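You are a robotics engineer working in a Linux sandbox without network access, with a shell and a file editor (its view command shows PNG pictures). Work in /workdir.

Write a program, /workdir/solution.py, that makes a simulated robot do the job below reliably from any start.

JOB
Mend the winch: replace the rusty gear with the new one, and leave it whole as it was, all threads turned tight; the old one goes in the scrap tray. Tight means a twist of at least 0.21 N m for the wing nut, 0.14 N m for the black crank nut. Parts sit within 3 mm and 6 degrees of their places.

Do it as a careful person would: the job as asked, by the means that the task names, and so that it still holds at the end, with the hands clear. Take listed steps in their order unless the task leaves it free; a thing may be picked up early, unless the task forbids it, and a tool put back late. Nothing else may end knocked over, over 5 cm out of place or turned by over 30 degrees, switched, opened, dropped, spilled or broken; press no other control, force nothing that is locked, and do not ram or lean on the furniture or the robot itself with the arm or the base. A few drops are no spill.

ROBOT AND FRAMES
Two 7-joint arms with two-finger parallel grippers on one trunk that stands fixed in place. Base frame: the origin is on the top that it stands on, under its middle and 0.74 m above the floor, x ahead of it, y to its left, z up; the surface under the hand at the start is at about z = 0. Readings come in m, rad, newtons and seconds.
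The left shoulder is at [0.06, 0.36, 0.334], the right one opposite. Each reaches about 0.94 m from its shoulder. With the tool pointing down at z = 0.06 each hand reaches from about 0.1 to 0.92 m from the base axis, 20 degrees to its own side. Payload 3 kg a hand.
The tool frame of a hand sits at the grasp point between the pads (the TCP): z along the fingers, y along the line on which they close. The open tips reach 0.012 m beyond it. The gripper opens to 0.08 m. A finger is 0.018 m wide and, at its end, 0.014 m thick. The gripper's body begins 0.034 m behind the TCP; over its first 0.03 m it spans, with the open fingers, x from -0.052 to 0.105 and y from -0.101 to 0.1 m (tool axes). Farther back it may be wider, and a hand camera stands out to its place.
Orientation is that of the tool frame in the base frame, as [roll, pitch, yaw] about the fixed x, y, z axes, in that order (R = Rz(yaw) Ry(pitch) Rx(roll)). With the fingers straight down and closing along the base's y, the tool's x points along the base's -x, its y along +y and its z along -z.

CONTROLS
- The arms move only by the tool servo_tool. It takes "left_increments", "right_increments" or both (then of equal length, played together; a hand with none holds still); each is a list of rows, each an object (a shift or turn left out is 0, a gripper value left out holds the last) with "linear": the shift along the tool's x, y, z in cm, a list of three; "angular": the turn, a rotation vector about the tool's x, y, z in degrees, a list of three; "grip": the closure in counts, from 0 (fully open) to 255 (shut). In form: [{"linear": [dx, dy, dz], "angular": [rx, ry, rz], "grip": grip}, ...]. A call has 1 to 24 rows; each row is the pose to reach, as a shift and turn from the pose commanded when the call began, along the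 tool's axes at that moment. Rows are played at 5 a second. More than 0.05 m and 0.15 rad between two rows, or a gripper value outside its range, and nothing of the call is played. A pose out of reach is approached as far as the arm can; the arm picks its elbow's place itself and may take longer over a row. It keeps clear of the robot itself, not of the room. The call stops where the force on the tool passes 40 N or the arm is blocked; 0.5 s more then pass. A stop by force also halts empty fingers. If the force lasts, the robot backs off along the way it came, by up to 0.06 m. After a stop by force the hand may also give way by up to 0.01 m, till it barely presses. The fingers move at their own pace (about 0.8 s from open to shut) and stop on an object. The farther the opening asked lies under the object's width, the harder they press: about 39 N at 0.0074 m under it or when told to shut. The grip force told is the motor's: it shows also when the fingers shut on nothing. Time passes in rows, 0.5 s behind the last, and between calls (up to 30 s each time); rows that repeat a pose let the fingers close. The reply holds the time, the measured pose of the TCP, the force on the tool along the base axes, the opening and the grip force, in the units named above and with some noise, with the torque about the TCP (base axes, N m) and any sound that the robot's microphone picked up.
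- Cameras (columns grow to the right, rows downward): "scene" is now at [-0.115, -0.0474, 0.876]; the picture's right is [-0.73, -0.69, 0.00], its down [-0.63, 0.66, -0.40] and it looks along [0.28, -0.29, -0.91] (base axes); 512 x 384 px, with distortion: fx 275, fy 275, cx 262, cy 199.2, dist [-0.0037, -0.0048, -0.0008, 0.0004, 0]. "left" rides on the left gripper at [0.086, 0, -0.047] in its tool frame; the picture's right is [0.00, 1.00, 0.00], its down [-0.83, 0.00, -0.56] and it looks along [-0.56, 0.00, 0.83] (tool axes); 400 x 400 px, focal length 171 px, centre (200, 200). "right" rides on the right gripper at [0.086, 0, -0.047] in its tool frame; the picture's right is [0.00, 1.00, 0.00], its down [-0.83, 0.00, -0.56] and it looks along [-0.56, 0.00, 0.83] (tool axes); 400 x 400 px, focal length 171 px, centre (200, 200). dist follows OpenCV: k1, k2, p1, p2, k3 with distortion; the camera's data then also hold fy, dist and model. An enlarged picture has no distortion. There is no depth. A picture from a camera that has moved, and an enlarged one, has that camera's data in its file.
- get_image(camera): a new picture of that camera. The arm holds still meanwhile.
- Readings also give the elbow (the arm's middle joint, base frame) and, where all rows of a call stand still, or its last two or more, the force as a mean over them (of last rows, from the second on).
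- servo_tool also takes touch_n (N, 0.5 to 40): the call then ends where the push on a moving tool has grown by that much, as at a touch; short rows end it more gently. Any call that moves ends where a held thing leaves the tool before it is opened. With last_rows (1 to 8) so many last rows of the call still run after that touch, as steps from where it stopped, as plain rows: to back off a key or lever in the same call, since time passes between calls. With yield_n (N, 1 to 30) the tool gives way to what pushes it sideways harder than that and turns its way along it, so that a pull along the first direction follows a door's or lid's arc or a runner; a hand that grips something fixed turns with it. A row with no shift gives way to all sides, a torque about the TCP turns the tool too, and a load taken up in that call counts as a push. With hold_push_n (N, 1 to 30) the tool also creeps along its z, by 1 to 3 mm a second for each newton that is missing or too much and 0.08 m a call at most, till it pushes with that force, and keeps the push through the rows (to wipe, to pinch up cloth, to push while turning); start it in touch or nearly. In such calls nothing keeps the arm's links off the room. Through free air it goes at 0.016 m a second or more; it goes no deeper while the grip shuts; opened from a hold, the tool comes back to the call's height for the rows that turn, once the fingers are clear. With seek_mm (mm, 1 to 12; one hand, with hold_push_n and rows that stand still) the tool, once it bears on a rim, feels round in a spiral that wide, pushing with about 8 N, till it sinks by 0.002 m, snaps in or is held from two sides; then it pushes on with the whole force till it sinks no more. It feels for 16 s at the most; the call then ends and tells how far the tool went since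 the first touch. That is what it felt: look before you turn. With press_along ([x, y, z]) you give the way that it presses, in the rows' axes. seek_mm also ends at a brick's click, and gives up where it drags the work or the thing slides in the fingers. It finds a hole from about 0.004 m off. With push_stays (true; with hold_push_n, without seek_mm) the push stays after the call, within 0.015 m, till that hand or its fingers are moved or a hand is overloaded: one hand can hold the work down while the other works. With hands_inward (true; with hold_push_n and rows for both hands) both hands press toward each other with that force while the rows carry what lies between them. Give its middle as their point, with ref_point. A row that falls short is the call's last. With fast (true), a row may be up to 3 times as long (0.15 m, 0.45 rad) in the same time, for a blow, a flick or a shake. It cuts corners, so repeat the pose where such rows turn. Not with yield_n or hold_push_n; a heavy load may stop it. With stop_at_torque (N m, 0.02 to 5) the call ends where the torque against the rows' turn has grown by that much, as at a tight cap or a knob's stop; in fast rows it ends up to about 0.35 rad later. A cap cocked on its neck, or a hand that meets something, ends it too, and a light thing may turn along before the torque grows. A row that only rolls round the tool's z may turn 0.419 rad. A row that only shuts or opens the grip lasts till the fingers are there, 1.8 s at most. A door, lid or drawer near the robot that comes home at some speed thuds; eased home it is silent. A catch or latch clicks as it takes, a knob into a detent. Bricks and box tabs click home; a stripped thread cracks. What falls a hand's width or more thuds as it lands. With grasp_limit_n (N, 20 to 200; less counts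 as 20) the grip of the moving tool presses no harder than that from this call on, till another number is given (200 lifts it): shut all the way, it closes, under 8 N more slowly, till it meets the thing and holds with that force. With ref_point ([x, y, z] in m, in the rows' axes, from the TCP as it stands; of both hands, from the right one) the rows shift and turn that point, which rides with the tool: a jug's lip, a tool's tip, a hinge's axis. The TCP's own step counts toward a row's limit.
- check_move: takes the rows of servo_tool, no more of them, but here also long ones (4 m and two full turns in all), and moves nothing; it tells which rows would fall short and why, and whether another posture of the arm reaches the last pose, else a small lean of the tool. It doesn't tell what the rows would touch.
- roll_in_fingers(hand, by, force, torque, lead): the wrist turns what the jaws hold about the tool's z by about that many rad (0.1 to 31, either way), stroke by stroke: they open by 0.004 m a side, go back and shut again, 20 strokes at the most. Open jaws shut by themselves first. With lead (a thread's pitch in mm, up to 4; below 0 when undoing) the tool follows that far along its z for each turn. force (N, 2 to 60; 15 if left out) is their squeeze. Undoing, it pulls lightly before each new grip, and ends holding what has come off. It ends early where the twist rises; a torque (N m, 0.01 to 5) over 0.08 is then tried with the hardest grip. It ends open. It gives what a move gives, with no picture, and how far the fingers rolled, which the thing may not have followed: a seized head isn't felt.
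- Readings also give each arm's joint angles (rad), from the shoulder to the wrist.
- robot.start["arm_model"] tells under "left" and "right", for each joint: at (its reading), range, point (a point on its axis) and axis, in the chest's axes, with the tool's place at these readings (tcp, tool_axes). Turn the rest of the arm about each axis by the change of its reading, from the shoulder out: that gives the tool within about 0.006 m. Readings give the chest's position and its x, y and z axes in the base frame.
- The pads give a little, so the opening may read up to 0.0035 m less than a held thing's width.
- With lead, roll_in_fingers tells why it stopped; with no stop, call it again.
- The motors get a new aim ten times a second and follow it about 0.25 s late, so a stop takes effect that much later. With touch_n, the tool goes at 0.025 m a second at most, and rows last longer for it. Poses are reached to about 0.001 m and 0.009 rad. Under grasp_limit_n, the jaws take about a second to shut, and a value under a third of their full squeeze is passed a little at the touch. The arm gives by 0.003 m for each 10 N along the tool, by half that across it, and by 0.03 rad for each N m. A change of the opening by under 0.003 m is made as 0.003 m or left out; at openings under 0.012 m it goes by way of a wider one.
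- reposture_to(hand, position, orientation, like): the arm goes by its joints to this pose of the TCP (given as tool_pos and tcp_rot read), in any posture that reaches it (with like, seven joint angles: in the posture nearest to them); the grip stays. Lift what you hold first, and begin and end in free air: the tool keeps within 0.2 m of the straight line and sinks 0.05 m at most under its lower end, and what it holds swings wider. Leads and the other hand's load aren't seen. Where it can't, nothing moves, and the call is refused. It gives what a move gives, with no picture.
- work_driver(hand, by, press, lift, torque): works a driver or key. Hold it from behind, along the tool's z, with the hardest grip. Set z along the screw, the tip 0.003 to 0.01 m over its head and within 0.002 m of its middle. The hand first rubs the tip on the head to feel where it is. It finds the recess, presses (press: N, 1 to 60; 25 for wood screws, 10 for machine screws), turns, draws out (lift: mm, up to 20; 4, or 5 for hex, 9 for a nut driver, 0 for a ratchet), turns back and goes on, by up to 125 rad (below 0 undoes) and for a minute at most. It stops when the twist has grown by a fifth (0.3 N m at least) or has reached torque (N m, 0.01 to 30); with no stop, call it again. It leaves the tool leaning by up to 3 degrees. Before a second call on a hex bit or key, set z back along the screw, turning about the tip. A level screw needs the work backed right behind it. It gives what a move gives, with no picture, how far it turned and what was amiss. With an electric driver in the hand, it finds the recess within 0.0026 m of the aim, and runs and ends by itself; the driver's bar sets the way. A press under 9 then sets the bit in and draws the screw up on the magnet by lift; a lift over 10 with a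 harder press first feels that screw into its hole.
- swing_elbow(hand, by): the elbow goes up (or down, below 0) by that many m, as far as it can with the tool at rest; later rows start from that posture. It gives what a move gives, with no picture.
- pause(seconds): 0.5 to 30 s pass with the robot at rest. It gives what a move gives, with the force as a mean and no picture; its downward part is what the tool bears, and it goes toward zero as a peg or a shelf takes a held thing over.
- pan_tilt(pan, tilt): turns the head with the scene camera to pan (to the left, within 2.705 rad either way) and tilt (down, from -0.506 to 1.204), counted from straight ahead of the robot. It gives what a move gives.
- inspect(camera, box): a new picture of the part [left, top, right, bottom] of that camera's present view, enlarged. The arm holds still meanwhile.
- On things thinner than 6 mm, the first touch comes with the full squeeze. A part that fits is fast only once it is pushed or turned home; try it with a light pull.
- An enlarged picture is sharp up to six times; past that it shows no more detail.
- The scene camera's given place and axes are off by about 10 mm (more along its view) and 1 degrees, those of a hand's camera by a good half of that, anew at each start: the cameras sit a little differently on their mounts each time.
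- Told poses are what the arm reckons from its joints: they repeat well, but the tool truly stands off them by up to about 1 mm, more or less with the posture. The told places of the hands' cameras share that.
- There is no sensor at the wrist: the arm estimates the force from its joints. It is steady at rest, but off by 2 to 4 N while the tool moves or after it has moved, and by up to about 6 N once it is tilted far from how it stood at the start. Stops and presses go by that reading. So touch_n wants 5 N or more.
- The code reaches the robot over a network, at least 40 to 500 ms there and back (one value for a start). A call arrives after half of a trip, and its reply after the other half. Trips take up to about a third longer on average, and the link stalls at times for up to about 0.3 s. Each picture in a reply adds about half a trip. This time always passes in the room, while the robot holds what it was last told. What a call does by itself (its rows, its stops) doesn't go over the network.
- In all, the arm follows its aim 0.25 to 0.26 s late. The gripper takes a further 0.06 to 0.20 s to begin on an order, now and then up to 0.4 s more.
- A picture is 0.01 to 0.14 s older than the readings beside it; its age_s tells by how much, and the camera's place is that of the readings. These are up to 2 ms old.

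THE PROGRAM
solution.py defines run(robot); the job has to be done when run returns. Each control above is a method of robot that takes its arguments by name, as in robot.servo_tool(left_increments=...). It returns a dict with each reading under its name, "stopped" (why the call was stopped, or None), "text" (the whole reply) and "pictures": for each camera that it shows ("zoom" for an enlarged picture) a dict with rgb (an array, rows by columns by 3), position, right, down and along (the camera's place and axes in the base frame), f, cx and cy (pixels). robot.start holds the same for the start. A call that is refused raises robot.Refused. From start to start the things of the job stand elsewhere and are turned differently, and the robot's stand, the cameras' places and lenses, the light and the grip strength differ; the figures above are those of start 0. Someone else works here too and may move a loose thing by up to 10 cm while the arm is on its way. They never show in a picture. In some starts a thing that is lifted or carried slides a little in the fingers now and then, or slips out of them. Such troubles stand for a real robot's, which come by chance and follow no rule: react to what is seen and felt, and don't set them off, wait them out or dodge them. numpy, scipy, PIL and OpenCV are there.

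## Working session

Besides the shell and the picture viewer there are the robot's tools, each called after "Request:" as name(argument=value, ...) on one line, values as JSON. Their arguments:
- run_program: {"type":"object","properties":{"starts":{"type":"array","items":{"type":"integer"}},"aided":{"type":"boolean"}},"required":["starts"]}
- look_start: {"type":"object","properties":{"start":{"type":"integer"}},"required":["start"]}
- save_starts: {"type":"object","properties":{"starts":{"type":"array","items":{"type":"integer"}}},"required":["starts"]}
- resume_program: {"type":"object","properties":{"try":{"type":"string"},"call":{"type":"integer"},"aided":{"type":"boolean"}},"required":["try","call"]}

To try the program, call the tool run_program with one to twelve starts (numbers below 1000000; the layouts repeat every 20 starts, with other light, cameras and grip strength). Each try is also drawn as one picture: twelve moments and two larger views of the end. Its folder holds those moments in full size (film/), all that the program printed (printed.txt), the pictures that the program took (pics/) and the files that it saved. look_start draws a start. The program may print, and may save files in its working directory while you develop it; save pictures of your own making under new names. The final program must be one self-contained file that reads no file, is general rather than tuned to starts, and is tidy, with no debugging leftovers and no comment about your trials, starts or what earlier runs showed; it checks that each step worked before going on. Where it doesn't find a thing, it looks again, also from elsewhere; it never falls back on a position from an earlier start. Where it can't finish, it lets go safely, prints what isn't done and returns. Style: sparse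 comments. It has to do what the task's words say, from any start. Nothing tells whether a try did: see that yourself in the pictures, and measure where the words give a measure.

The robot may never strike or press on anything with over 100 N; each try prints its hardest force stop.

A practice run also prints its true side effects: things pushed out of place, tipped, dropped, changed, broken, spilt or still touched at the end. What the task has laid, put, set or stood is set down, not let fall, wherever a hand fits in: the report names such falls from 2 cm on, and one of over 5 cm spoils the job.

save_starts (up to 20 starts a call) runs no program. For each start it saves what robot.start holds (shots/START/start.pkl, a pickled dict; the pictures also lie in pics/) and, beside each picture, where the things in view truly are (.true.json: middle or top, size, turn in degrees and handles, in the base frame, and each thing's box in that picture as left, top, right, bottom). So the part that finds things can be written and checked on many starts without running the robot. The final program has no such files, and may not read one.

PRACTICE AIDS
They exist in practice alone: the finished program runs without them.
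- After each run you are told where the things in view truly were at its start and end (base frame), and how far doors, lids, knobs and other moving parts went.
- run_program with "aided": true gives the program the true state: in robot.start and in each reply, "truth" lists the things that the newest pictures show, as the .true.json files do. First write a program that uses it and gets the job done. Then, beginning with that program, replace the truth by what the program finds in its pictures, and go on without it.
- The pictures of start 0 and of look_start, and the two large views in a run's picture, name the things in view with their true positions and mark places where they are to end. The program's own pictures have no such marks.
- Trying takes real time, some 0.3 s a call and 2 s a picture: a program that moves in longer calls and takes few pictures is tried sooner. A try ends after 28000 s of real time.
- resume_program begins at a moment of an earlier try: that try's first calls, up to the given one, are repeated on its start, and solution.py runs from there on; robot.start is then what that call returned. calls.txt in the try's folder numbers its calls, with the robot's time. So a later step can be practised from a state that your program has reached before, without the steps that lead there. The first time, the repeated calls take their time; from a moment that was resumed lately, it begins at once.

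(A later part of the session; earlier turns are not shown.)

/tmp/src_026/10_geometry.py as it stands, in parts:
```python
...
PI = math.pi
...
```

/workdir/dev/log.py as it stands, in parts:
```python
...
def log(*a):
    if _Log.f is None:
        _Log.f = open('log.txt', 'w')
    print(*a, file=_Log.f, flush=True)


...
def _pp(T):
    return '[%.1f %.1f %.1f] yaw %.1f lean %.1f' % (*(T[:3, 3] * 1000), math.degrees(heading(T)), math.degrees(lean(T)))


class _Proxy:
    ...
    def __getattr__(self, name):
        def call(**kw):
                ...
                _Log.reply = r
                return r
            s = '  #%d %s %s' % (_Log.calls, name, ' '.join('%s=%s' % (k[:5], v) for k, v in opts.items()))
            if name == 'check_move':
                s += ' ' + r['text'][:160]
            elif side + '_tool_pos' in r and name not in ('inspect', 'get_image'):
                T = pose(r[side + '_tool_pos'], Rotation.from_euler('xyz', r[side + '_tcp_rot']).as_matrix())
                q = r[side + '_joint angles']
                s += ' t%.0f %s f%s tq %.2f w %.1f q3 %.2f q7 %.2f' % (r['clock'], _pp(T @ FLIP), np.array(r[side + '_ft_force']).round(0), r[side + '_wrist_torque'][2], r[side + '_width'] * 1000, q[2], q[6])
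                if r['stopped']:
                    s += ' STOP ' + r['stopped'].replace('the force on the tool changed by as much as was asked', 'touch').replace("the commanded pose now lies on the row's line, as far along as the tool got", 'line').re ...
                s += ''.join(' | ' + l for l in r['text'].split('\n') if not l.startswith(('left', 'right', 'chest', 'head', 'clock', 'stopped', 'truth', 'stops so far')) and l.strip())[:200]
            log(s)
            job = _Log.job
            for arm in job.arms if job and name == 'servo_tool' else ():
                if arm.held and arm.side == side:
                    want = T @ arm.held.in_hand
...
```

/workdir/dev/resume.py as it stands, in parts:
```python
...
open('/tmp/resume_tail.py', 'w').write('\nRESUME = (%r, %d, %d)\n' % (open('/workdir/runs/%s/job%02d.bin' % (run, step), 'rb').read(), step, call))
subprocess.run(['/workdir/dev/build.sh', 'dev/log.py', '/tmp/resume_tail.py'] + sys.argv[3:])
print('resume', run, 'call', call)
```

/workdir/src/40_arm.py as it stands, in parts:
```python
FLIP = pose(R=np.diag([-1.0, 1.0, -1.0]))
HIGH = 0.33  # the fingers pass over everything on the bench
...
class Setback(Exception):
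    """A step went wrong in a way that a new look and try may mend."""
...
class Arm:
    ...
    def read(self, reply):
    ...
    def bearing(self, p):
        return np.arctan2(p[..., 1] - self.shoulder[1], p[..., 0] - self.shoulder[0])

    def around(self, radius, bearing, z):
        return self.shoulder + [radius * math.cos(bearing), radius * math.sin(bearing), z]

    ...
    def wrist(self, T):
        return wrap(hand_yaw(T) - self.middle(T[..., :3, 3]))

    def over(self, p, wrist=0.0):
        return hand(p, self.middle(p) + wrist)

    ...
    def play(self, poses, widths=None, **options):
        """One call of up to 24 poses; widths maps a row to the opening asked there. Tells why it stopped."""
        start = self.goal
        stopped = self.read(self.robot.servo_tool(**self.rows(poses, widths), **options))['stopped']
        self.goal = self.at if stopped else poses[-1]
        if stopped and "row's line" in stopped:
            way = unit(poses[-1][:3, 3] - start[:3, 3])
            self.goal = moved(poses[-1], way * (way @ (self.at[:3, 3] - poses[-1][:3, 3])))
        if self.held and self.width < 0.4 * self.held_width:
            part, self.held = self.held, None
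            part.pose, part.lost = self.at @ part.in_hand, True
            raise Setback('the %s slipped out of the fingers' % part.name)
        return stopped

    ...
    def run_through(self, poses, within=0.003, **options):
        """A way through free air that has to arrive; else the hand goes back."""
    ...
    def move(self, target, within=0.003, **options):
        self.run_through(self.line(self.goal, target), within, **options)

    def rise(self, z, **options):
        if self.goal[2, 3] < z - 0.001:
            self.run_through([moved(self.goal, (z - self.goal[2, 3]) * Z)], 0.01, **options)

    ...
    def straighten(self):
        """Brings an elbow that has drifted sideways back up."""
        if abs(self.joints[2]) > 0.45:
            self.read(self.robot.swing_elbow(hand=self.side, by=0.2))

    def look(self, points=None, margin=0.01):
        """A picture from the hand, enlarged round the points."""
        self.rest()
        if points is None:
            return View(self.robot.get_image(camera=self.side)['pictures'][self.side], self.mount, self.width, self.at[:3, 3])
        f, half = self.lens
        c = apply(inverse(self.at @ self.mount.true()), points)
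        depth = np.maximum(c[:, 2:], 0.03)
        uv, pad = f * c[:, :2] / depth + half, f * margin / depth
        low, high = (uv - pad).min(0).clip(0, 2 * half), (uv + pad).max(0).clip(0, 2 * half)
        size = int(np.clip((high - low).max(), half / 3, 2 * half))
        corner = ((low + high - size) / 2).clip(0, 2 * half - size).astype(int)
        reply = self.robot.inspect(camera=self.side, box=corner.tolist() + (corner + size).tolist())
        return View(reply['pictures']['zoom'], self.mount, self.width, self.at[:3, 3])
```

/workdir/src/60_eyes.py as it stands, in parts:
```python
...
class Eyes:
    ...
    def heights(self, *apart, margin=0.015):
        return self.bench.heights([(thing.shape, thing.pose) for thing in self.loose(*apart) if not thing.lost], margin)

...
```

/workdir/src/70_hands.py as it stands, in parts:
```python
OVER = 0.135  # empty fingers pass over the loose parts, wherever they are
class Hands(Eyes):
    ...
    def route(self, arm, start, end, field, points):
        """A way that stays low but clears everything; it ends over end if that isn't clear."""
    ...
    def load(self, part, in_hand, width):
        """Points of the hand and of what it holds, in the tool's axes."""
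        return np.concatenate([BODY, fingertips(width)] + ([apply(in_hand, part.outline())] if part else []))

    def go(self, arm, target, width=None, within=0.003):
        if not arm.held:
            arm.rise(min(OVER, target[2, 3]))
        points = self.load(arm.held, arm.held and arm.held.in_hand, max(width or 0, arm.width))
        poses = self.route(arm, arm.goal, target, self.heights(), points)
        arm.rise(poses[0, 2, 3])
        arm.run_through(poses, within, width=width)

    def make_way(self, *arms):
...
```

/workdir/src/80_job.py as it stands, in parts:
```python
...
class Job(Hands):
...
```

```bash
cd /workdir; grep -E "^  #[0-9]+ (servo_tool right|swing_elbow hand=right)" runs/028_start105/log.txt | sed -E 's/ f\[.*\] tq [-0-9.]+//; s/servo_tool //' | awk '{for(i=1;i<=NF;i++) if($i=="q3") q=$(i+1); if((q-p)^2>0.02 || $2=="swing_elbow") print substr($0,1,200); p=q}' | head -50; python3 - <<'EOF'
import pickle
s=pickle.load(open('/workdir/shots/0/start.pkl','rb'))
import pprint; pprint.pprint(s['arm_model'])
EOF
```

```text
  #270 right=1 t548 [304.8 -166.4 135.2] yaw 95.1 lean 31.3 w 30.4 q3 0.19 q7 -0.44
  #282 right=9 t564 [360.0 -0.8 87.7] yaw 35.4 lean 28.8 w 2.4 q3 0.39 q7 0.28
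  #293 right=15 t582 [405.7 -412.4 331.5] yaw 36.3 lean 0.3 w 16.3 q3 -0.01 q7 -0.78
  #322 right=18 t630 [407.6 7.7 134.1] yaw 5.0 lean 18.9 w 40.3 q3 0.49 q7 0.64
  #323 swing_elbow hand=right by=0.2 t631 [407.9 7.0 134.2] yaw 5.1 lean 18.8 w 40.3 q3 0.49 q7 0.64
  #335 swing_elbow hand=right by=0.2 t643 [405.2 7.1 134.9] yaw 4.4 lean 19.1 w 40.3 q3 0.51 q7 0.65
  #346 right=18 t658 [405.6 -413.7 329.0] yaw 36.3 lean 0.3 w 46.2 q3 -0.01 q7 -0.79
  #385 right=14 t714 [434.8 -94.9 133.9] yaw 64.7 lean 0.2 w 31.3 q3 0.35 q7 -0.45
  #419 right=13 t763 [405.5 -413.7 329.8] yaw 36.4 lean 0.1 w 38.4 q3 0.04 q7 -0.81
  #450 right=14 t808 [457.8 -93.8 133.7] yaw 79.5 lean 18.7 w 38.4 q3 0.23 q7 -1.49
  #454 right=4 t812 [457.1 -94.6 38.0] yaw 78.8 lean 18.9 w 38.4 q3 0.41 q7 -1.82
  #468 right=3 t826 [448.3 -81.3 135.1] yaw 79.2 lean 18.8 w 34.2 q3 0.26 q7 -1.44
  #480 right=4 t841 [462.1 -96.9 38.9] yaw 75.6 lean 19.3 w 31.3 q3 0.41 q7 -1.83
  #494 right=3 t856 [470.4 -99.6 135.5] yaw 75.7 lean 19.2 w 23.6 q3 0.21 q7 -1.45
  #505 right=15 t873 [189.7 100.0 135.6] yaw 120.1 lean 0.1 w 42.7 q3 0.43 q7 -0.70
  #509 right=4 t876 [190.3 101.4 41.2] yaw 120.0 lean 0.1 w 42.7 q3 0.24 q7 -0.56
  #516 right=9 t885 [369.4 -10.0 94.0] yaw 92.0 lean 28.4 w 29.1 q3 0.02 q7 -0.39
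  #538 right=14 t913 [305.6 -30.8 135.1] yaw 3.3 lean 28.9 w 43.0 q3 1.82 q7 0.24
  #539 swing_elbow hand=right by=0.2 t916 [305.5 -30.4 135.3] yaw 3.4 lean 28.5 w 43.0 q3 1.46 q7 1.92
  #543 right=4 t920 [304.2 -30.8 42.1] yaw 8.1 lean 29.0 w 43.0 q3 2.06 q7 1.78
  #549 right=4 t926 [303.7 -32.3 135.3] yaw 7.8 lean 29.2 w 49.0 q3 1.54 q7 1.43
  #551 swing_elbow hand=right by=0.2 t929 [305.3 -32.1 135.2] yaw 7.6 lean 28.7 w 43.0 q3 1.46 q7 1.92
  #555 right=4 t932 [305.1 -32.0 42.5] yaw 9.6 lean 29.7 w 43.0 q3 2.02 q7 1.85
  #561 right=4 t938 [306.1 -32.1 135.0] yaw 8.0 lean 30.3 w 49.0 q3 1.56 q7 1.45
  #563 swing_elbow hand=right by=0.2 t941 [305.5 -31.8 134.7] yaw 8.0 lean 28.9 w 43.0 q3 1.47 q7 1.95
  #567 right=4 t945 [305.4 -32.4 41.6] yaw 8.4 lean 29.4 w 43.0 q3 2.02 q7 1.87
  #573 right=4 t951 [305.6 -32.7 134.2] yaw 8.1 lean 29.1 w 49.0 q3 1.54 q7 1.48
  #575 swing_elbow hand=right by=0.2 t954 [305.3 -31.6 135.2] yaw 7.5 lean 28.9 w 43.0 q3 1.46 q7 1.97
  #579 right=4 t958 [305.5 -31.7 41.5] yaw 7.8 lean 28.8 w 43.0 q3 2.02 q7 1.92
  #584 right=4 t963 [304.2 -31.9 134.7] yaw 7.1 lean 28.5 w 43.0 q3 1.52 q7 1.52
  #585 right=16 t967 [357.8 56.8 135.2] yaw 118.9 lean 0.1 w 30.9 q3 2.48 q7 -1.35
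  #586 swing_elbow hand=right by=0.2 t968 [357.9 56.7 135.4] yaw 118.7 lean 0.1 w 30.9 q3 2.48 q7 -1.35
  #593 swing_elbow hand=right by=0.2 t978 [249.1 40.8 134.4] yaw 30.2 lean 0.5 w 45.1 q3 2.32 q7 0.50
  #597 right=4 t981 [251.1 41.2 43.0] yaw 30.2 lean 0.4 w 45.1 q3 2.59 q7 0.09
  #603 right=9 touch=12 t989 [250.8 41.3 62.0] yaw 30.3 lean 0.3 w 32.5 q3 2.36 q7 0.03
  #605 swing_elbow hand=right by=0.2 t992 [400.3 9.9 98.6] yaw 32.5 lean 28.4 w 32.5 q3 2.84 q7 0.05
  #606 right=5 t994 [400.2 -35.4 68.0] yaw 32.5 lean 28.3 w 40.5 q3 2.55 q7 -0.14
  #608 right=3 t996 [399.9 -35.8 136.2] yaw 32.5 lean 28.2 w 46.4 q3 2.40 q7 -0.10
  #610 swing_elbow hand=right by=0.2 t999 [359.8 54.6 200.6] yaw 99.1 lean 0.4 w 46.4 q3 2.46 q7 -0.86
  #617 right=4 t1006 [395.5 -40.2 200.1] yaw 88.9 lean 0.1 w 46.4 q3 2.30 q7 -0.73
  #618 swing_elbow hand=right by=0.2 t1006 [395.5 -39.9 200.3] yaw 88.8 lean 0.1 w 46.4 q3 2.30 q7 -0.73
  #626 swing_elbow hand=right by=0.2 t1018 [426.8 40.9 135.2] yaw 26.7 lean 0.3 w 43.3 q3 2.51 q7 0.11
  #630 swing_elbow hand=right by=0.2 t1022 [410.0 29.6 200.2] yaw 93.2 lean 0.1 w 43.3 q3 2.39 q7 -0.90
  #640 swing_elbow hand=right by=0.2 t1037 [409.8 29.9 199.8] yaw -175.1 lean 0.1 w 43.3 q3 2.44 q7 -2.49
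  #649 right=24 t1052 [410.0 29.6 200.2] yaw 8.5 lean 0.1 w 43.3 q3 2.04 q7 0.46
  #651 swing_elbow hand=right by=0.2 t1054 [410.1 29.9 200.3] yaw 1.5 lean 0.1 w 43.3 q3 2.24 q7 0.66
  #661 swing_elbow hand=right by=0.2 t1070 [409.9 29.4 300.5] yaw 138.8 lean 0.3 w 43.3 q3 2.38 q7 -1.55
  #673 swing_elbow hand=right by=0.2 t1087 [409.6 30.0 300.0] yaw 47.4 lean 0.2 w 43.3 q3 2.29 q7 0.05
  #692 swing_elbow hand=right by=0.2 t1114 [209.2 -0.2 135.0] yaw 120.5 lean 0.2 w 17.3 q3 2.39 q7 -0.83
  #696 right=3 t1117 [209.5 0.8 48.8] yaw 119.6 lean 0.2 w 17.3 q3 2.63 q7 -1.41
{'left': {'at': [0.64315,
                 0.03962,
                 0.07837,
                 1.96925,
                 -0.00367,
                 1.13202,
                 0.72396],
          'axis': [[0.0, 0.0, -1.0],
                   [0.5997, 0.8002, 0.0],
                   [-0.0317, 0.0237, -0.9992],
                   [0.6605, 0.7508, -0.0031],
                   [-0.6791, 0.5992, 0.424],
                   [0.6617, 0.7498, 0.0003],
                   [-0.0009, 0.0004, 1.0]],
          'point': [[0.06, 0.36, 0.0],
                    [0.06, 0.36, 0.0],
                    [0.07, 0.3525, 0.3158],
                    [0.1319, 0.298, 0.3125],
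                    [0.4191, 0.045, 0.2244],
                    [0.4191, 0.045, 0.2244],
                    [0.4852, -0.0132, 0.1175]],
          'range': [[-2.86234, 2.86234],
                    [-1.72788, 1.72788],
                    [-2.86234, 2.86234],
                    [0.10472, 3.03687],
                    [-2.86234, 2.86234],
                    [-0.57596, 3.12414],
                    [-3.64774, 2.07694]],
          'slides': [False, False, False, False, False, False, False],
          'tcp': [0.4853, -0.0133, 0.0175],
          'tool_axes': [[-1.0, -0.0009, -0.0009],
                        [-0.0009, 1.0, -0.0004],
                        [0.0009, -0.0004, -1.0]]},
 'right': {'at': [-0.30927,
                  -0.44401,
                  -0.00646,
                  2.40506,
                  -0.00035,
                  1.18211,
                  -0.31433],
           'axis': [[0.0, 0.0, 1.0],
                    [0.3043, 0.9526, 0.0],
                    [-0.4092, 0.1307, 0.903],
                    [0.3098, 0.9508, 0.0027],
                    [0.8796, -0.2855, -0.3804],
                    [0.3096, 0.9509, 0.0024],
                    [-0.0007, 0.0027, -1.0]],
           'point': [[0.06, -0.36, 0.0],
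                     [0.06, -0.36, 0.0],
                     [-0.0693, -0.3187, 0.2854],
                     [0.0015, -0.3419, 0.3208],
                     [0.369, -0.4614, 0.251],
                     [0.369, -0.4614, 0.251],
                     [0.4526, -0.4884, 0.1439]],
           'range': [[-2.86234, 2.86234],
                     [-1.72788, 1.72788],
                     [-2.86234, 2.86234],
                     [0.10472, 3.03687],
                     [-2.86234, 2.86234],
                     [-0.57596, 3.12414],
                     [-3.64774, 2.07694]],
           'slides': [False, False, False, False, False, False, False],
           'tcp': [0.4526, -0.4881, 0.0439],
           'tool_axes': [[-1.0, 0.0004, 0.0008],
                         [0.0004, 1.0, 0.0027],
                         [-0.0007, 0.0027, -1.0]]}}
```

```bash
cd /workdir; for r in runs/02[56]_*; do echo -n "$r "; grep -E "^  #[0-9]+ servo_tool" $r/log.txt | awk '{for(i=1;i<=NF;i++) if($i=="q3") q=$(i+1); s=($3~/^left/)?"L":"R"; if(!(s in mx)||q>mx[s])mx[s]=q; if(!(s in mn)||q<mn[s])mn[s]=q} END{print "L",mn["L"],mx["L"],"R",mn["R"],mx["R"]}' | tr '\n' ' '; grep -c swing_elbow $r/log.txt; done; grep -h swing_elbow runs/026*/log.txt | cut -c1-260 | head
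```

```text
runs/025_start10 L -1.45 0.15 R -0.91 1.10 11
runs/025_start12 L -0.45 0.03 R -1.66 2.81 27
runs/025_start16 L -1.49 1.37 R -0.77 0.03 18
runs/025_start21 L -0.74 0.82 R -0.56 0.58 12
runs/025_start23 L -0.58 0.28 R -0.95 0.87 12
runs/025_start5 L -0.48 0.39 R -0.40 0.78 5
runs/026_start102 L -0.67 0.83 R -0.55 0.32 5
runs/026_start105 L -0.56 0.30 R -1.01 0.89 7
runs/026_start107 L -0.43 0.27 R -0.72 1.26 7
runs/026_start110 L -0.73 1.01 R -0.75 1.25 15
runs/026_start112 L -0.42 0.07 R -0.68 2.79 7
runs/026_start116 L -2.06 0.56 R -0.74 0.09 15
  #242 swing_elbow hand=left by=0.2 t541 [304.9 -226.7 134.8] yaw -79.3 lean 0.2 f[ 1.  1. -0.] tq 0.09 w 65.3 q3 -0.34 q7 -0.36
  #291 swing_elbow hand=left by=0.2 t610 [405.7 411.9 330.2] yaw -36.6 lean 0.2 f[ 1.  0. -0.] tq 0.09 w 30.7 q3 -0.15 q7 -0.70
  #435 swing_elbow hand=left by=0.2 t878 [389.8 -79.9 135.1] yaw -90.0 lean 0.4 f[-0. -0.  0.] tq -0.01 w 16.3 q3 0.47 q7 -0.47
  #505 swing_elbow hand=left by=0.2 t1027 [212.4 -119.3 134.5] yaw -61.2 lean 0.2 f[ 2.  2. -2.] tq 0.24 w 44.0 q3 0.50 q7 0.35
  #519 swing_elbow hand=left by=0.2 t1045 [316.3 -284.5 151.8] yaw -79.0 lean 0.6 f[-1. -1. -2.] tq 0.13 w 32.5 q3 0.33 q7 -0.04
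  #31 swing_elbow hand=right by=0.2 t88 [337.9 195.4 149.7] yaw -154.1 lean 0.1 f[-1. -2.  0.] tq 0.00 w 39.9 q3 0.12 q7 -2.44
  #163 swing_elbow hand=right by=0.2 t358 [341.9 271.7 135.0] yaw 85.7 lean 0.1 f[-0.  1.  0.] tq 0.03 w 16.3 q3 0.41 q7 -0.15
  #228 swing_elbow hand=right by=0.2 t492 [339.5 225.2 135.3] yaw 85.4 lean 0.0 f[ 0. -0. -1.] tq -0.01 w 65.5 q3 0.36 q7 -0.19
  #251 swing_elbow hand=right by=0.2 t523 [333.8 166.5 134.2] yaw 115.3 lean 0.1 f[1. 2. 1.] tq -0.09 w 30.8 q3 0.14 q7 -0.86
  #331 swing_elbow hand=right by=0.2 t630 [341.5 271.3 113.5] yaw -159.0 lean 0.1 f[ 0. -0.  2.] tq 0.03 w 2.0 q3 0.04 q7 -2.34
```

```bash
cd /workdir; ls runs/028_start105 runs/028_start105/film | head -50; grep -E "^  #(79[0-9]|80[0-9]|81[0-9]) (servo|swing)" runs/028_start105/log.txt | cut -c1-250; tail -3 runs/028_start105/calls.txt | cut -c1-300
```

```text
runs/028_start105:
calls.txt
film
film.png
job01.bin
job02.bin
job03.bin
job04.bin
job05.bin
job06.bin
log.txt
pics
printed.txt
solution.py

runs/028_start105/film:
00_547s.png
01_614s.png
02_647s.png
03_719s.png
04_757s.png
05_846s.png
06_891s.png
07_991s.png
08_1045s.png
09_1160s.png
10_1221s.png
11_1340s.png
  #796 servo_tool right=18 t1263 [405.9 -315.0 202.5] yaw 32.9 lean 0.4 f[-1. -1.  1.] tq 0.11 w 16.3 q3 2.14 q7 0.08 STOP row 14 (right hand): the arm was blocked (forearm on something outside); the commanded pose is now the measured one | the right
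  #797 servo_tool right=6 t1265 [404.7 -343.5 203.1] yaw 34.3 lean 0.6 f[0. 0. 1.] tq 0.07 w 16.3 q3 2.11 q7 0.01 STOP row 3 (right hand): the arm was blocked (forearm on something outside); the commanded pose is now the measured one | the right fore
  #798 servo_tool right=6 t1267 [404.4 -345.2 203.2] yaw 34.5 lean 0.9 f[-1.  0.  2.] tq 0.11 w 16.3 q3 2.16 q7 -0.03 STOP row 2 (right hand): the arm was blocked; the commanded pose is now the measured one | the right forearm leant on something, up 
  #799 servo_tool right=6 t1269 [404.0 -368.1 220.3] yaw 35.2 lean 0.8 f[-1. -1.  2.] tq 0.06 w 16.3 q3 2.22 q7 -0.13 STOP row 3 (right hand): the arm was blocked (forearm on something outside); the commanded pose is now the measured one | the right 
  #800 servo_tool right=5 t1272 [404.6 -388.0 256.0] yaw 35.8 lean 0.6 f[-2.  0.  1.] tq 0.08 w 16.3 q3 2.31 q7 -0.21 STOP row 4 (right hand): the arm was blocked (forearm on something outside); the commanded pose is now the measured one | the right 
  #801 servo_tool right=11 t1275 [524.6 -153.3 134.9] yaw 60.1 lean 0.2 f[-1. -1.  0.] tq 0.13 w 64.9 q3 2.22 q7 -0.99 | hardest press of base, trunk or arm so far: 96 N
  #802 swing_elbow hand=right by=0.2 t1276 [524.6 -153.7 134.7] yaw 60.1 lean 0.1 f[-0.  1.  1.] tq 0.01 w 64.9 q3 2.38 q7 -0.89 | hardest press of base, trunk or arm so far: 96 N
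  #805 servo_tool right=1 t1278 [524.6 -153.8 134.7] yaw 60.0 lean 0.1 f[-0.  1.  1.] tq 0.01 w 64.9 q3 2.38 q7 -0.89 | hardest press of base, trunk or arm so far: 96 N
  #806 servo_tool right=4 t1279 [524.8 -153.3 40.3] yaw 60.0 lean 0.1 f[-1.  0.  1.] tq 0.16 w 64.9 q3 2.57 q7 -1.12 | hardest press of base, trunk or arm so far: 96 N
  #809 servo_tool right=1 t1282 [524.8 -153.8 40.5] yaw 60.0 lean 0.1 f[-1. -0.  2.] tq 0.10 w 64.9 q3 2.55 q7 -1.14 | hardest press of base, trunk or arm so far: 96 N
  #810 servo_tool right=6 touch=8 t1283 [524.5 -153.8 15.3] yaw 60.0 lean 0.1 f[-2. -0.  1.] tq 0.12 w 64.9 q3 2.56 q7 -1.22 | hardest press of base, trunk or arm so far: 96 N
  #811 servo_tool right=1 t1285 [524.5 -153.8 15.3] yaw 60.0 lean 0.1 f[-2.  0.  2.] tq -0.02 w 51.7 q3 2.56 q7 -1.23 | hardest press of base, trunk or arm so far: 96 N
  #812 servo_tool right=4 touch=12 t1286 [524.3 -154.1 32.9] yaw 60.1 lean 0.0 f[-1. -1. -3.] tq 0.18 w 51.7 q3 2.52 q7 -1.20 | hardest press of base, trunk or arm so far: 96 N
  #813 servo_tool right=1 t1287 [524.1 -154.0 35.2] yaw 60.0 lean 0.1 f[ 0. -1. -3.] tq -0.04 w 51.7 q3 2.51 q7 -1.19 | hardest press of base, trunk or arm so far: 96 N
  #814 servo_tool right=5 t1289 [470.1 -100.6 105.6] yaw 65.3 lean 17.2 f[-0. -0. -2.] tq 0.14 w 51.7 q3 2.22 q7 -0.78 | hardest press of base, trunk or arm so far: 96 N
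  #815 swing_elbow hand=right by=0.2 t1290 [470.1 -99.9 104.6] yaw 65.3 lean 17.1 f[-2. -1.  0.] tq 0.13 w 51.7 q3 2.83 q7 -0.48 | hardest press of base, trunk or arm so far: 96 N
  #816 servo_tool right=5 t1292 [469.7 -145.8 75.2] yaw 65.2 lean 17.0 f[-3. -1.  2.] tq 0.23 w 59.7 q3 2.56 q7 -0.66 | hardest press of base, trunk or arm so far: 96 N
  #817 servo_tool right=1 t1293 [469.9 -145.6 75.3] yaw 65.2 lean 17.0 f[-2.  0.  2.] tq 0.18 w 65.6 q3 2.56 q7 -0.65 | hardest press of base, trunk or arm so far: 96 N
  #818 servo_tool right=2 t1294 [470.1 -144.4 135.1] yaw 65.2 lean 17.3 f[-4.  1.  1.] tq 0.36 w 65.6 q3 2.40 q7 -0.61 | hardest press of base, trunk or arm so far: 96 N
  #819 servo_tool right=4 t1296 [455.1 -173.5 200.6] yaw 70.5 lean 0.5 f[-2.  2.  0.] tq -0.07 w 65.6 q3 2.35 q7 -0.65 | hardest press of base, trunk or arm so far: 96 N
858 1338.0 s servo_tool
859 1339.0 s servo_tool
860 1340.0 s servo_tool
```

View /workdir/runs/028_start105/film.png

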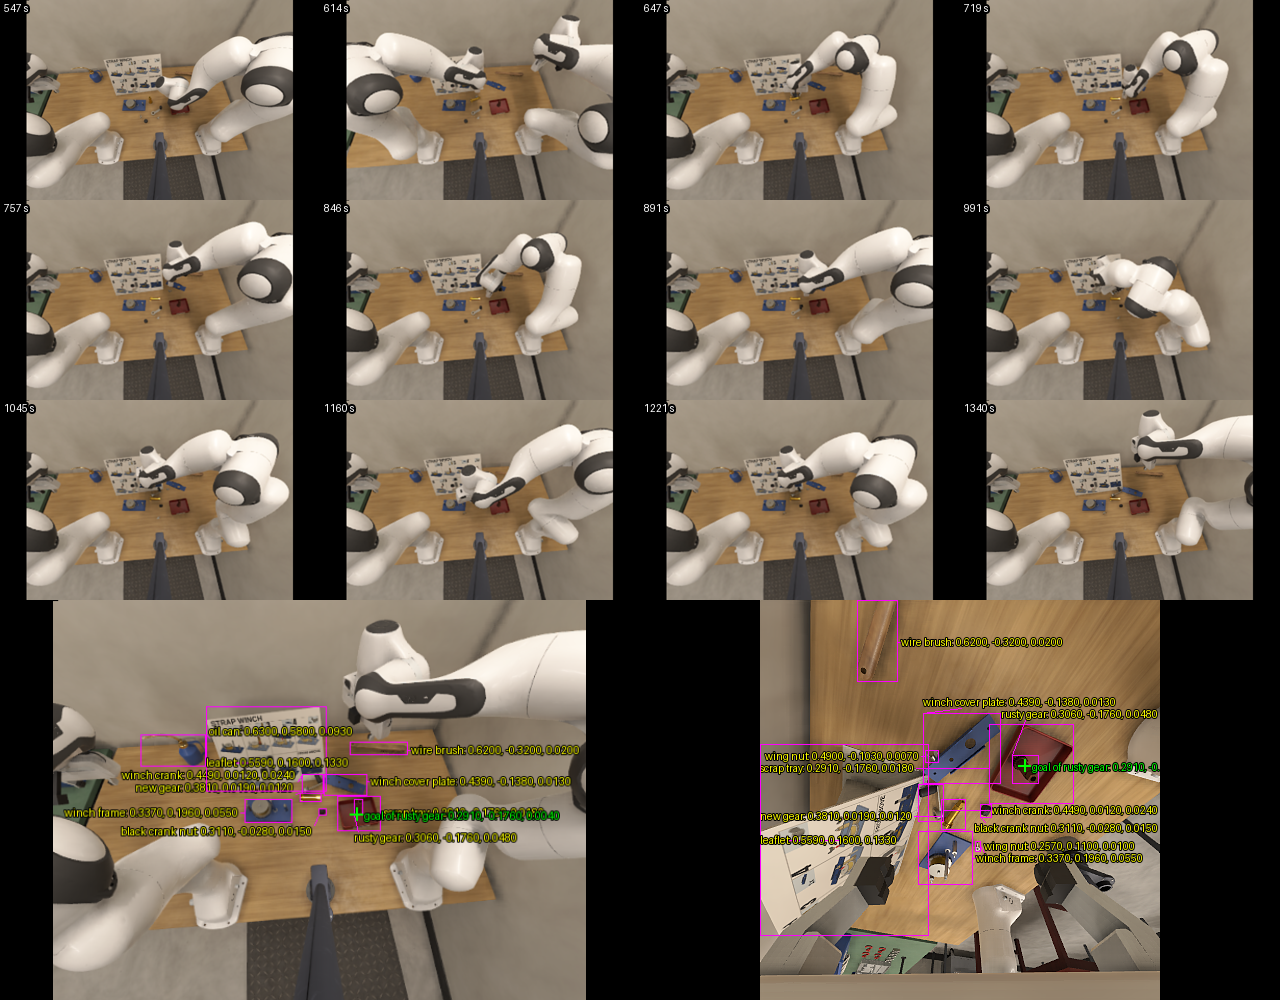

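```bash
cd /workdir; for r in 026_start112 025_start12 026_start116 025_start16; do echo $r; grep -E "^  #[0-9]+ (servo_tool|swing_elbow)|^== step" runs/$r/log.txt | sed -E 's/ f\[.*\] tq [-0-9.]+//; s/servo_tool //' | awk '/^==/{st=$3; next} {s=($0~/left/)?"L":"R"; for(i=1;i<=NF;i++) if($i=="q3") q=$(i+1); if((q^2>1.5)!=(p[s]^2>1.5)) {print "  prev " substr(l[s],1,110); print st, substr($0,1,110)}; p[s]=q; l[s]=$0}' | head -12; done
```

```text
026_start112
  prev   #110 right=15 t256 [258.8 -59.7 83.5] yaw 11.5 lean 0.0 w 13.4 q3 0.83 q7 1.00
6   #111 right=12 t259 [258.6 -59.6 84.0] yaw -139.5 lean 0.2 w 13.9 q3 1.32 q7 -2.08
  prev   #111 right=12 t259 [258.6 -59.6 84.0] yaw -139.5 lean 0.2 w 13.9 q3 1.32 q7 -2.08
6   #112 right=15 t263 [258.8 -59.6 83.8] yaw 11.6 lean 0.3 w 13.4 q3 0.94 q7 1.04
  prev   #112 right=15 t263 [258.8 -59.6 83.8] yaw 11.6 lean 0.3 w 13.4 q3 0.94 q7 1.04
6   #113 right=12 t266 [258.7 -59.2 84.8] yaw -139.3 lean 0.4 w 13.9 q3 1.35 q7 -2.03
  prev   #113 right=12 t266 [258.7 -59.2 84.8] yaw -139.3 lean 0.4 w 13.9 q3 1.35 q7 -2.03
6   #114 right=15 t270 [258.3 -59.7 84.3] yaw 11.6 lean 0.1 w 13.4 q3 1.00 q7 1.07
  prev   #114 right=15 t270 [258.3 -59.7 84.3] yaw 11.6 lean 0.1 w 13.4 q3 1.00 q7 1.07
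6   #115 right=12 t273 [258.6 -59.5 85.0] yaw -139.4 lean 0.2 w 13.9 q3 1.36 q7 -2.02
  prev   #115 right=12 t273 [258.6 -59.5 85.0] yaw -139.4 lean 0.2 w 13.9 q3 1.36 q7 -2.02
6   #116 right=15 t277 [258.3 -60.5 84.1] yaw 11.5 lean 0.3 w 13.4 q3 1.03 q7 1.09
025_start12
  prev   #110 right=14 t226 [258.8 -59.0 83.0] yaw 11.7 lean 0.3 w 2.5 q3 0.78 q7 1.00
6   #111 right=10 t229 [257.4 -59.3 83.4] yaw -167.8 lean 0.3 w 2.5 q3 1.27 q7 -1.67
  prev   #111 right=10 t229 [257.4 -59.3 83.4] yaw -167.8 lean 0.3 w 2.5 q3 1.27 q7 -1.67
6   #112 right=14 t233 [259.1 -59.2 83.4] yaw 11.6 lean 0.1 w 2.8 q3 0.91 q7 1.04
  prev   #112 right=14 t233 [259.1 -59.2 83.4] yaw 11.6 lean 0.1 w 2.8 q3 0.91 q7 1.04
6   #113 right=10 t236 [257.3 -59.6 84.1] yaw -167.8 lean 0.3 w 2.8 q3 1.33 q7 -1.57
  prev   #113 right=10 t236 [257.3 -59.6 84.1] yaw -167.8 lean 0.3 w 2.8 q3 1.33 q7 -1.57
6   #114 right=14 t240 [258.8 -59.6 83.6] yaw 11.5 lean 0.2 w 2.5 q3 1.01 q7 1.10
  prev   #114 right=14 t240 [258.8 -59.6 83.6] yaw 11.5 lean 0.2 w 2.5 q3 1.01 q7 1.10
6   #115 right=10 t242 [258.3 -59.4 83.9] yaw 131.5 lean 0.2 w 2.5 q3 1.28 q7 -0.61 STOP row 8 (right hand): the
  prev   #229 right=1 t470 [245.2 -15.5 97.1] yaw 134.5 lean 0.1 w 17.0 q3 2.01 q7 -1.64
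9   #230 right=22 touch=12 t475 [244.7 -15.5 206.6] yaw 134.5 lean 0.1 w 17.0 q3 1.03 q7 -1.69
026_start116
  prev   #132 left_=1 t349 [270.7 6.8 87.3] yaw 14.4 lean 0.2 w 18.8 q3 -1.02 q7 0.75
6   #133 left_=2 t350 [269.7 6.5 134.3] yaw 14.3 lean 0.2 w 18.8 q3 -1.54 q7 0.95
  prev   #139 left_=1 t364 [270.3 7.2 135.3] yaw 165.7 lean 0.1 w 16.0 q3 -1.62 q7 -2.52
6   #140 left_=10 touch=8 t367 [270.8 6.8 86.8] yaw 165.7 lean 0.1 w 16.0 q3 -0.92 q7 -2.79
  prev   #141 left_=1 t368 [270.3 6.5 86.9] yaw 166.1 lean 0.1 w 2.4 q3 -0.92 q7 -2.79
6   #142 left_=10 t371 [269.6 6.8 87.3] yaw -14.4 lean 0.1 w 2.4 q3 -1.28 q7 -0.03
  prev   #152 left_=1 t390 [269.4 6.4 134.5] yaw 165.6 lean 0.2 w 18.4 q3 -1.60 q7 -2.54
6   #153 left_=10 touch=8 t393 [269.5 6.4 87.4] yaw 165.1 lean 0.2 w 18.4 q3 -0.93 q7 -2.80
  prev   #154 left_=1 t394 [269.6 6.8 87.3] yaw 165.1 lean 0.1 w 2.4 q3 -0.93 q7 -2.80
6   #155 left_=10 t397 [269.8 6.4 87.5] yaw -14.0 lean 0.2 w 2.4 q3 -1.29 q7 -0.02
  prev   #158 left_=3 touch=12 t401 [270.1 6.7 104.1] yaw -14.2 lean 0.2 w 2.4 q3 -1.36 q7 0.01
6   #159 left_=7 t404 [410.7 -80.5 38.1] yaw 0.1 lean 0.2 w 2.4 q3 -1.00 q7 0.19
025_start16
  prev   #133 left_=2 t340 [269.8 6.3 93.0] yaw -14.4 lean 0.2 w 2.3 q3 -1.18 q7 0.15
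6   #134 left_=3 touch=12 t341 [269.7 7.0 105.1] yaw -14.4 lean 0.2 w 2.3 q3 -1.27 q7 0.19
  prev   #134 left_=3 touch=12 t341 [269.7 7.0 105.1] yaw -14.4 lean 0.2 w 2.3 q3 -1.27 q7 0.19
6   #135 left_=24 t347 [339.9 -52.2 85.2] yaw 171.7 lean 0.1 w 2.3 q3 -0.50 q7 -2.60
  prev   #152 left_=14 t376 [340.9 141.3 82.3] yaw -172.9 lean 0.1 w 2.3 q3 -0.87 q7 -2.57
7   #153 left_=10 t379 [339.7 141.2 82.7] yaw 6.9 lean 0.2 w 2.3 q3 -1.30 q7 0.05
  prev   #153 left_=10 t379 [339.7 141.2 82.7] yaw 6.9 lean 0.2 w 2.3 q3 -1.30 q7 0.05
7   #154 left_=14 t384 [340.4 141.1 82.4] yaw -173.0 lean 0.1 w 2.3 q3 -1.01 q7 -2.66
  prev   #154 left_=14 t384 [340.4 141.1 82.4] yaw -173.0 lean 0.1 w 2.3 q3 -1.01 q7 -2.66
7   #155 left_=10 t387 [339.7 141.1 82.9] yaw 6.8 lean 0.1 w 2.3 q3 -1.34 q7 -0.04
  prev   #155 left_=10 t387 [339.7 141.1 82.9] yaw 6.8 lean 0.1 w 2.3 q3 -1.34 q7 -0.04
7   #156 left_=14 t391 [340.6 141.2 83.2] yaw -173.1 lean 0.3 w 2.3 q3 -1.06 q7 -2.68
```

```bash
cd /workdir; python3 - <<'EOF'
def sub(f,a,b,n=1):
    s=open(f).read(); assert s.count(a)>=1,(f,a); open(f,'w').write(s.replace(a,b,n))
sub('src/40_arm.py','''    def look(self, points=None''','''    def twisted(self):
        """Tells whether the shoulder has wound half round, which swings the elbow wide on the way outward."""
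        return abs(self.joints[2]) > 1.7

    def untwist(self):
        T = self.goal
        like = [self.inward(T), 0, 0, 2.0, 0, 1.13, -PI / 4 - self.sign * self.wrist(T)]
        self.read(self.robot.reposture_to(hand=self.side, position=T[:3, 3].tolist(), like=np.array(like).tolist(),
                                          orientation=Rotation.from_matrix(T[:3, :3]).as_euler('xyz').tolist()))
        self.goal = self.at

    def look(self, points=None''')
sub('src/40_arm.py','''    def around(self, radius''','''    def inward(self, T):
        return self.sign * self.bearing(T[:3, 3])

    def around(self, radius''')
sub('src/70_hands.py','''    def go(self, arm, target, width=None, within=0.003):
        if not arm.held:
            arm.rise(min(OVER, target[2, 3]))
        points = self.load(arm.held, arm.held and arm.held.in_hand, max(width or 0, arm.width))
        poses = self.route(arm, arm.goal, target, self.heights(), points)
        arm.rise(poses[0, 2, 3])
        arm.run_through(poses, within, width=width)
''','''    def way(self, arm, target, width=None):
        """Raises the hand as the way to the target needs it, and gives that way."""
        if not arm.held:
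            arm.rise(min(OVER, target[2, 3]))
        points = self.load(arm.held, arm.held and arm.held.in_hand, max(width or 0, arm.width))
        poses = self.route(arm, arm.goal, target, self.heights(), points)
        arm.rise(poses[0, 2, 3])
        return poses

    def go(self, arm, target, width=None, within=0.003):
        for _ in range(3):
            if arm.twisted():
                upright = arm.around(0.55, arm.sign * np.clip(arm.inward(arm.goal), 0.5, 1), 0.35)  # the upper arm stands upright there
                arm.run_through(self.way(arm, arm.over(upright)), 0.01)
                arm.untwist()
            watched = arm.inward(target) < min(0.6, arm.inward(arm.goal) - 0.2)
            *stretches, last = np.array_split(self.way(arm, target, width), 4 if watched else 1)
            for stretch in stretches:
                arm.run_through(stretch, 0.03)
                if arm.twisted():
                    break
            else:
                return arm.run_through(last, within, width=width)
        raise Setback('the %s arm keeps winding up' % arm.side)
''')
sub('src/40_arm.py','''        if abs(self.joints[2]) > 0.45:''','''        if abs(self.joints[2]) > 0.45 and not self.twisted():''')
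sub('dev/log.py',"""s += ' t%.0f %s f%s tq %.2f w %.1f q3 %.2f q7 %.2f' % (r['clock'], _pp(T @ FLIP), np.array(r[side + '_ft_force']).round(0), r[side + '_wrist_torque'][2], r[side + '_width'] * 1000, q[2], q[6])""",
"""s += ' t%.0f %s f%s tq %.2f w %.1f q3 %.2f q7 %.2f q2 %.2f ey %.2f' % (r['clock'], _pp(T @ FLIP), np.array(r[side + '_ft_force']).round(0), r[side + '_wrist_torque'][2], r[side + '_width'] * 1000, q[2], q[6], q[1], r[side + '_elbow'][1])""")
EOF
cat > dev/x_twist.py <<'EOF'

def run(robot):
    job = Job(_Proxy(robot))
    job.bench.bare[:] = True
    for arm in job.arms:
        arm.rise(HIGH)
        arm.move(arm.home, 0.01)
    for arm in job.arms:
        for q3, r, z in ((2.7, .62, .3), (2.2, .45, .3), (-1.9, .5, .3)):
            try:
                job.go(arm, arm.over(arm.around(.55, arm.sign * .9, .35)))
                T = arm.goal
                like = [.9 - q3, 0, q3, 2.0, 0, 1.13, -PI / 4]
                arm.read(job.robot.reposture_to(hand=arm.side, position=T[:3, 3].tolist(), like=like, orientation=Rotation.from_matrix(T[:3, :3]).as_euler('xyz').tolist()))
                arm.goal = arm.at
                arm.move(arm.over(arm.around(r, arm.sign * .9, z), 1.0), .01)
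                log('== flipped', arm.joints)
                job.go(arm, arm.home, within=.01)
                log('== home', arm.joints)
            except Exception as e:
                log('EXC', repr(e))
EOF
dev/build.sh dev/log.py dev/x_twist.py
```

```text
1960 solution.py
```

Request:
run_program(starts=[105], aided=true)

```text
start 105: the program ran to its end; ended at 120 s after 49 calls; force stops 0; side effects: none; picture: runs/029_start105/film.png
truly, at the start (base frame, m): winch frame middle [0.337, 0.196, 0.055], turned -95.0 degrees; new gear middle [0.358, 0.058, 0.044], turned 88.0 degrees; winch cover plate middle [0.337, 0.196, 0.06], turned -95.0 degrees; winch crank middle [0.37, 0.164, 0.106], turned -95.0 degrees; wing nut middle [0.343, 0.272, 0.067], turned -95.0 degrees; black crank nut middle [0.334, 0.167, 0.108], turned -95.0 degrees; winch scrap top [0.291, -0.176, 0.004], turned -85.0 degrees; leaflet middle [0.557, 0.156, 0.133], turned -86.0 degrees; oil can middle [0.63, 0.58, 0.093], turned -75.0 degrees
truly, at the end (base frame, m): winch frame middle [0.337, 0.196, 0.055], turned -95.0 degrees; new gear middle [0.358, 0.058, 0.044], turned 88.0 degrees; winch cover plate middle [0.337, 0.196, 0.06], turned -95.0 degrees; winch crank middle [0.37, 0.164, 0.106], turned -95.0 degrees; wing nut middle [0.343, 0.272, 0.067], turned -95.0 degrees; wing nut middle [0.331, 0.12, 0.067], turned -95.0 degrees; black crank nut middle [0.334, 0.167, 0.108], turned -95.0 degrees; rusty gear middle [0.335, 0.167, 0.056], turned -95.0 degrees; winch scrap top [0.291, -0.176, 0.004], turned -85.0 degrees; wire brush middle [0.62, -0.32, 0.02], turned -98.0 degrees; leaflet middle [0.557, 0.156, 0.133], turned -86.0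 degrees; oil can middle [0.63, 0.58, 0.093], turned -75.0 degrees; scrap tray middle [0.291, -0.176, 0.018], turned -85.0 degrees
```

```bash
cd /workdir; sed -E 's/ f\[.*\] tq [-0-9.]+ w [0-9.]+//; s/servo_tool //; s/posit=.*\] t/ t/' runs/029_start105/log.txt | cut -c1-200
```

```text
  #1 right=15 t4 [395.4 -410.6 329.9] yaw 36.3 lean 0.3 q3 -0.37 q7 -0.56 q2 -0.71 ey -0.43
  #2 left_=1 t4 [463.3 487.3 330.1] yaw 0.4 lean 0.2 q3 0.00 q7 -0.30 q2 -0.38 ey 0.35
  #3 left_=5 t6 [395.5 411.0 329.8] yaw -36.4 lean 0.1 q3 -0.02 q7 -0.77 q2 -0.66 ey 0.35
  #4 right=17 t10 [401.7 71.2 349.9] yaw 96.4 lean 0.2 q3 0.03 q7 -0.78 q2 -0.00 ey -0.30
  #5 reposture_to hand=right  t15 [401.7 71.1 349.5] yaw 96.4 lean 0.1 q3 0.03 q7 -0.78 q2 -0.01 ey -0.30
        T winch frame [0.337, 0.196, 0.055] y-95.0 t0 z0.0
        T new gear [0.358, 0.058, 0.044] y88.0 t0 z0.0
        T winch cover plate [0.337, 0.196, 0.06] y-95.0 t0 z0.054
        T winch crank [0.37, 0.164, 0.106] y-95.0 t2 z0.08
        T wing nut [0.343, 0.272, 0.067] y-95.0 t0 z0.058
        T black crank nut [0.334, 0.167, 0.108] y-95.0 t0 z0.1
        T scrap tray [0.291, -0.176, 0.018] y-85.0 t0 z0.0
  #6 right=8 t17 [446.1 125.5 300.5] yaw 154.2 lean 0.1 q3 0.09 q7 -1.77 q2 0.24 ey -0.24
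== flipped [ 0.81  0.24  0.09  1.83 -0.03  1.07 -1.77]
  #7 right=5 t19 [433.5 -8.9 299.9] yaw 131.3 lean 0.2 q3 0.03 q7 -1.54 q2 -0.07 ey -0.32
  #8 right=5 t20 [421.7 -143.6 299.7] yaw 104.9 lean 0.4 q3 -0.09 q7 -1.27 q2 -0.35 ey -0.38
  #9 right=5 t22 [409.8 -277.0 299.3] yaw 72.8 lean 0.2 q3 -0.15 q7 -0.96 q2 -0.56 ey -0.41
  #10 right=6 t24 [397.1 -410.9 330.2] yaw 36.4 lean 0.1 q3 -0.22 q7 -0.66 q2 -0.67 ey -0.39
== home [ 0.09 -0.67 -0.22  2.69 -0.15  1.12 -0.66]
  #11 right=17 t28 [401.9 71.0 350.3] yaw 96.6 lean 0.2 q3 0.23 q7 -0.79 q2 -0.01 ey -0.30
  #12 reposture_to hand=right  t32 [402.0 70.4 349.1] yaw 96.5 lean 0.4 q3 0.23 q7 -0.79 q2 -0.00 ey -0.30
  #13 right=8 t34 [340.3 -7.0 300.7] yaw 154.1 lean 0.8 q3 0.17 q7 -1.83 q2 -0.26 ey -0.35
== flipped [ 0.73 -0.26  0.17  2.44  0.05  0.94 -1.83]
  #14 right=4 t35 [353.8 -108.2 299.3] yaw 128.4 lean 0.5 q3 0.10 q7 -1.58 q2 -0.46 ey -0.39
  #15 right=4 t36 [368.7 -208.9 299.7] yaw 99.9 lean 0.5 q3 0.04 q7 -1.32 q2 -0.62 ey -0.40
  #16 right=5 t38 [382.7 -310.5 299.0] yaw 68.4 lean 0.5 q3 -0.02 q7 -1.04 q2 -0.68 ey -0.38
  #17 right=5 t40 [396.5 -410.4 328.8] yaw 36.4 lean 0.3 q3 -0.07 q7 -0.74 q2 -0.66 ey -0.36
== home [-0.07 -0.66 -0.07  2.7  -0.04  1.1  -0.74]
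  #18 right=17 t44 [401.3 71.7 350.8] yaw 96.7 lean 0.5 q3 0.40 q7 -0.79 q2 -0.01 ey -0.30
  #19 reposture_to hand=right  t48 [402.3 71.3 349.8] yaw 96.6 lean 0.2 q3 -1.77 q7 -0.81 q2 0.04 ey -0.29
  #20 right=8 t50 [370.1 31.6 300.2] yaw 154.0 lean 0.1 q3 -1.85 q7 -2.13 q2 0.41 ey -0.24
== flipped [ 2.68  0.41 -1.85  2.26  0.46  1.06 -2.13]
  #21 right=8 t52 [401.7 70.2 350.3] yaw 96.5 lean 0.4 q3 -1.68 q7 -1.22 q2 0.58 ey -0.18
  #22 reposture_to hand=right  t56 [402.0 70.9 350.0] yaw 96.6 lean 0.2 q3 -0.10 q7 -0.79 q2 -0.01 ey -0.30
  #23 right=5 t57 [400.1 -50.0 330.2] yaw 87.3 lean 0.3 q3 -0.15 q7 -0.75 q2 -0.26 ey -0.37
  #24 right=5 t59 [398.8 -170.3 330.2] yaw 74.1 lean 0.2 q3 -0.24 q7 -0.67 q2 -0.50 ey -0.43
  #25 right=5 t61 [397.6 -290.7 331.6] yaw 56.7 lean 0.1 q3 -0.32 q7 -0.60 q2 -0.68 ey -0.45
  #26 right=5 t62 [395.5 -411.5 331.5] yaw 36.6 lean 0.2 q3 -0.44 q7 -0.52 q2 -0.73 ey -0.44
== home [ 0.33 -0.73 -0.44  2.68 -0.32  1.16 -0.52]
  #27 left_=17 t66 [401.8 -71.2 350.0] yaw -96.8 lean 0.2 q3 0.46 q7 -0.79 q2 -0.01 ey 0.30
  #28 reposture_to hand=left  t70 [401.8 -70.7 350.0] yaw -96.7 lean 0.2 q3 0.46 q7 -0.79 q2 -0.01 ey 0.30
  #29 left_=8 t72 [446.2 -126.1 300.6] yaw -38.9 lean 0.1 q3 0.40 q7 0.30 q2 0.27 ey 0.25
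== flipped [ 0.53  0.27  0.4   1.83 -0.12  1.07  0.3 ]
  #30 left_=5 t74 [432.9 9.5 301.0] yaw -45.0 lean 0.4 q3 0.35 q7 -0.05 q2 -0.08 ey 0.31
  #31 left_=5 t76 [420.0 143.1 300.7] yaw -47.0 lean 0.5 q3 0.20 q7 -0.34 q2 -0.36 ey 0.36
  #32 left_=5 t77 [407.9 276.5 301.2] yaw -44.3 lean 0.3 q3 0.02 q7 -0.55 q2 -0.56 ey 0.38
  #33 left_=5 t80 [395.9 409.7 332.1] yaw -36.0 lean 0.4 q3 -0.16 q7 -0.68 q2 -0.68 ey 0.38
== home [ 0.03 -0.68 -0.16  2.69 -0.11  1.12 -0.68]
  #34 left_=17 t84 [402.7 -70.7 350.6] yaw -96.2 lean 0.1 q3 0.30 q7 -0.78 q2 -0.01 ey 0.30
  #35 reposture_to hand=left  t89 [402.1 -70.4 349.5] yaw -96.5 lean 0.0 q3 -0.17 q7 -0.78 q2 -0.01 ey 0.30
  #36 left_=8 t91 [339.4 7.1 300.4] yaw -39.3 lean 0.4 q3 -0.08 q7 0.23 q2 -0.26 ey 0.36
== flipped [ 0.99 -0.26 -0.08  2.44 -0.02  0.95  0.23]
  #37 left_=4 t93 [353.6 107.9 301.0] yaw -42.5 lean 0.3 q3 -0.21 q7 0.06 q2 -0.47 ey 0.43
  #38 left_=4 t94 [368.2 208.8 300.7] yaw -42.6 lean 0.3 q3 -0.31 q7 -0.11 q2 -0.65 ey 0.47
  #39 left_=4 t96 [382.1 309.6 300.9] yaw -39.7 lean 0.5 q3 -0.46 q7 -0.26 q2 -0.75 ey 0.48
  #40 left_=4 t97 [396.1 410.6 330.5] yaw -36.5 lean 0.3 q3 -0.58 q7 -0.41 q2 -0.79 ey 0.48
== home [ 0.49 -0.79 -0.58  2.67 -0.42  1.2  -0.41]
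  #41 left_=17 t102 [401.6 -71.3 351.1] yaw -96.4 lean 0.1 q3 -0.28 q7 -0.78 q2 -0.01 ey 0.30
  #42 reposture_to hand=left  t105 [402.4 -70.5 349.8] yaw -96.8 lean 0.2 q3 -1.71 q7 -0.82 q2 0.04 ey 0.29
  #43 left_=8 t108 [370.4 -30.8 300.3] yaw -38.9 lean 0.4 q3 -1.84 q7 -0.16 q2 0.47 ey 0.23
== flipped [ 2.65  0.47 -1.84  2.26  0.52  1.07 -0.16]
  #44 left_=8 t110 [401.7 -70.3 350.4] yaw -96.5 lean 0.1 q3 -1.63 q7 -0.94 q2 0.19 ey 0.26
  #45 reposture_to hand=left  t113 [402.7 -70.4 350.2] yaw -96.5 lean 0.2 q3 -0.35 q7 -0.79 q2 -0.00 ey 0.30
  #46 left_=5 t116 [400.6 49.0 329.6] yaw -87.5 lean 0.2 q3 -0.37 q7 -0.70 q2 -0.27 ey 0.38
  #47 left_=5 t117 [398.3 169.7 329.2] yaw -74.2 lean 0.4 q3 -0.42 q7 -0.59 q2 -0.54 ey 0.46
  #48 left_=5 t119 [397.7 290.0 328.9] yaw -56.6 lean 0.5 q3 -0.49 q7 -0.49 q2 -0.72 ey 0.49
  #49 left_=5 t120 [395.7 410.6 328.7] yaw -36.3 lean 0.4 q3 -0.58 q7 -0.41 q2 -0.79 ey 0.48
== home [ 0.5  -0.79 -0.58  2.68 -0.44  1.19 -0.41]
```

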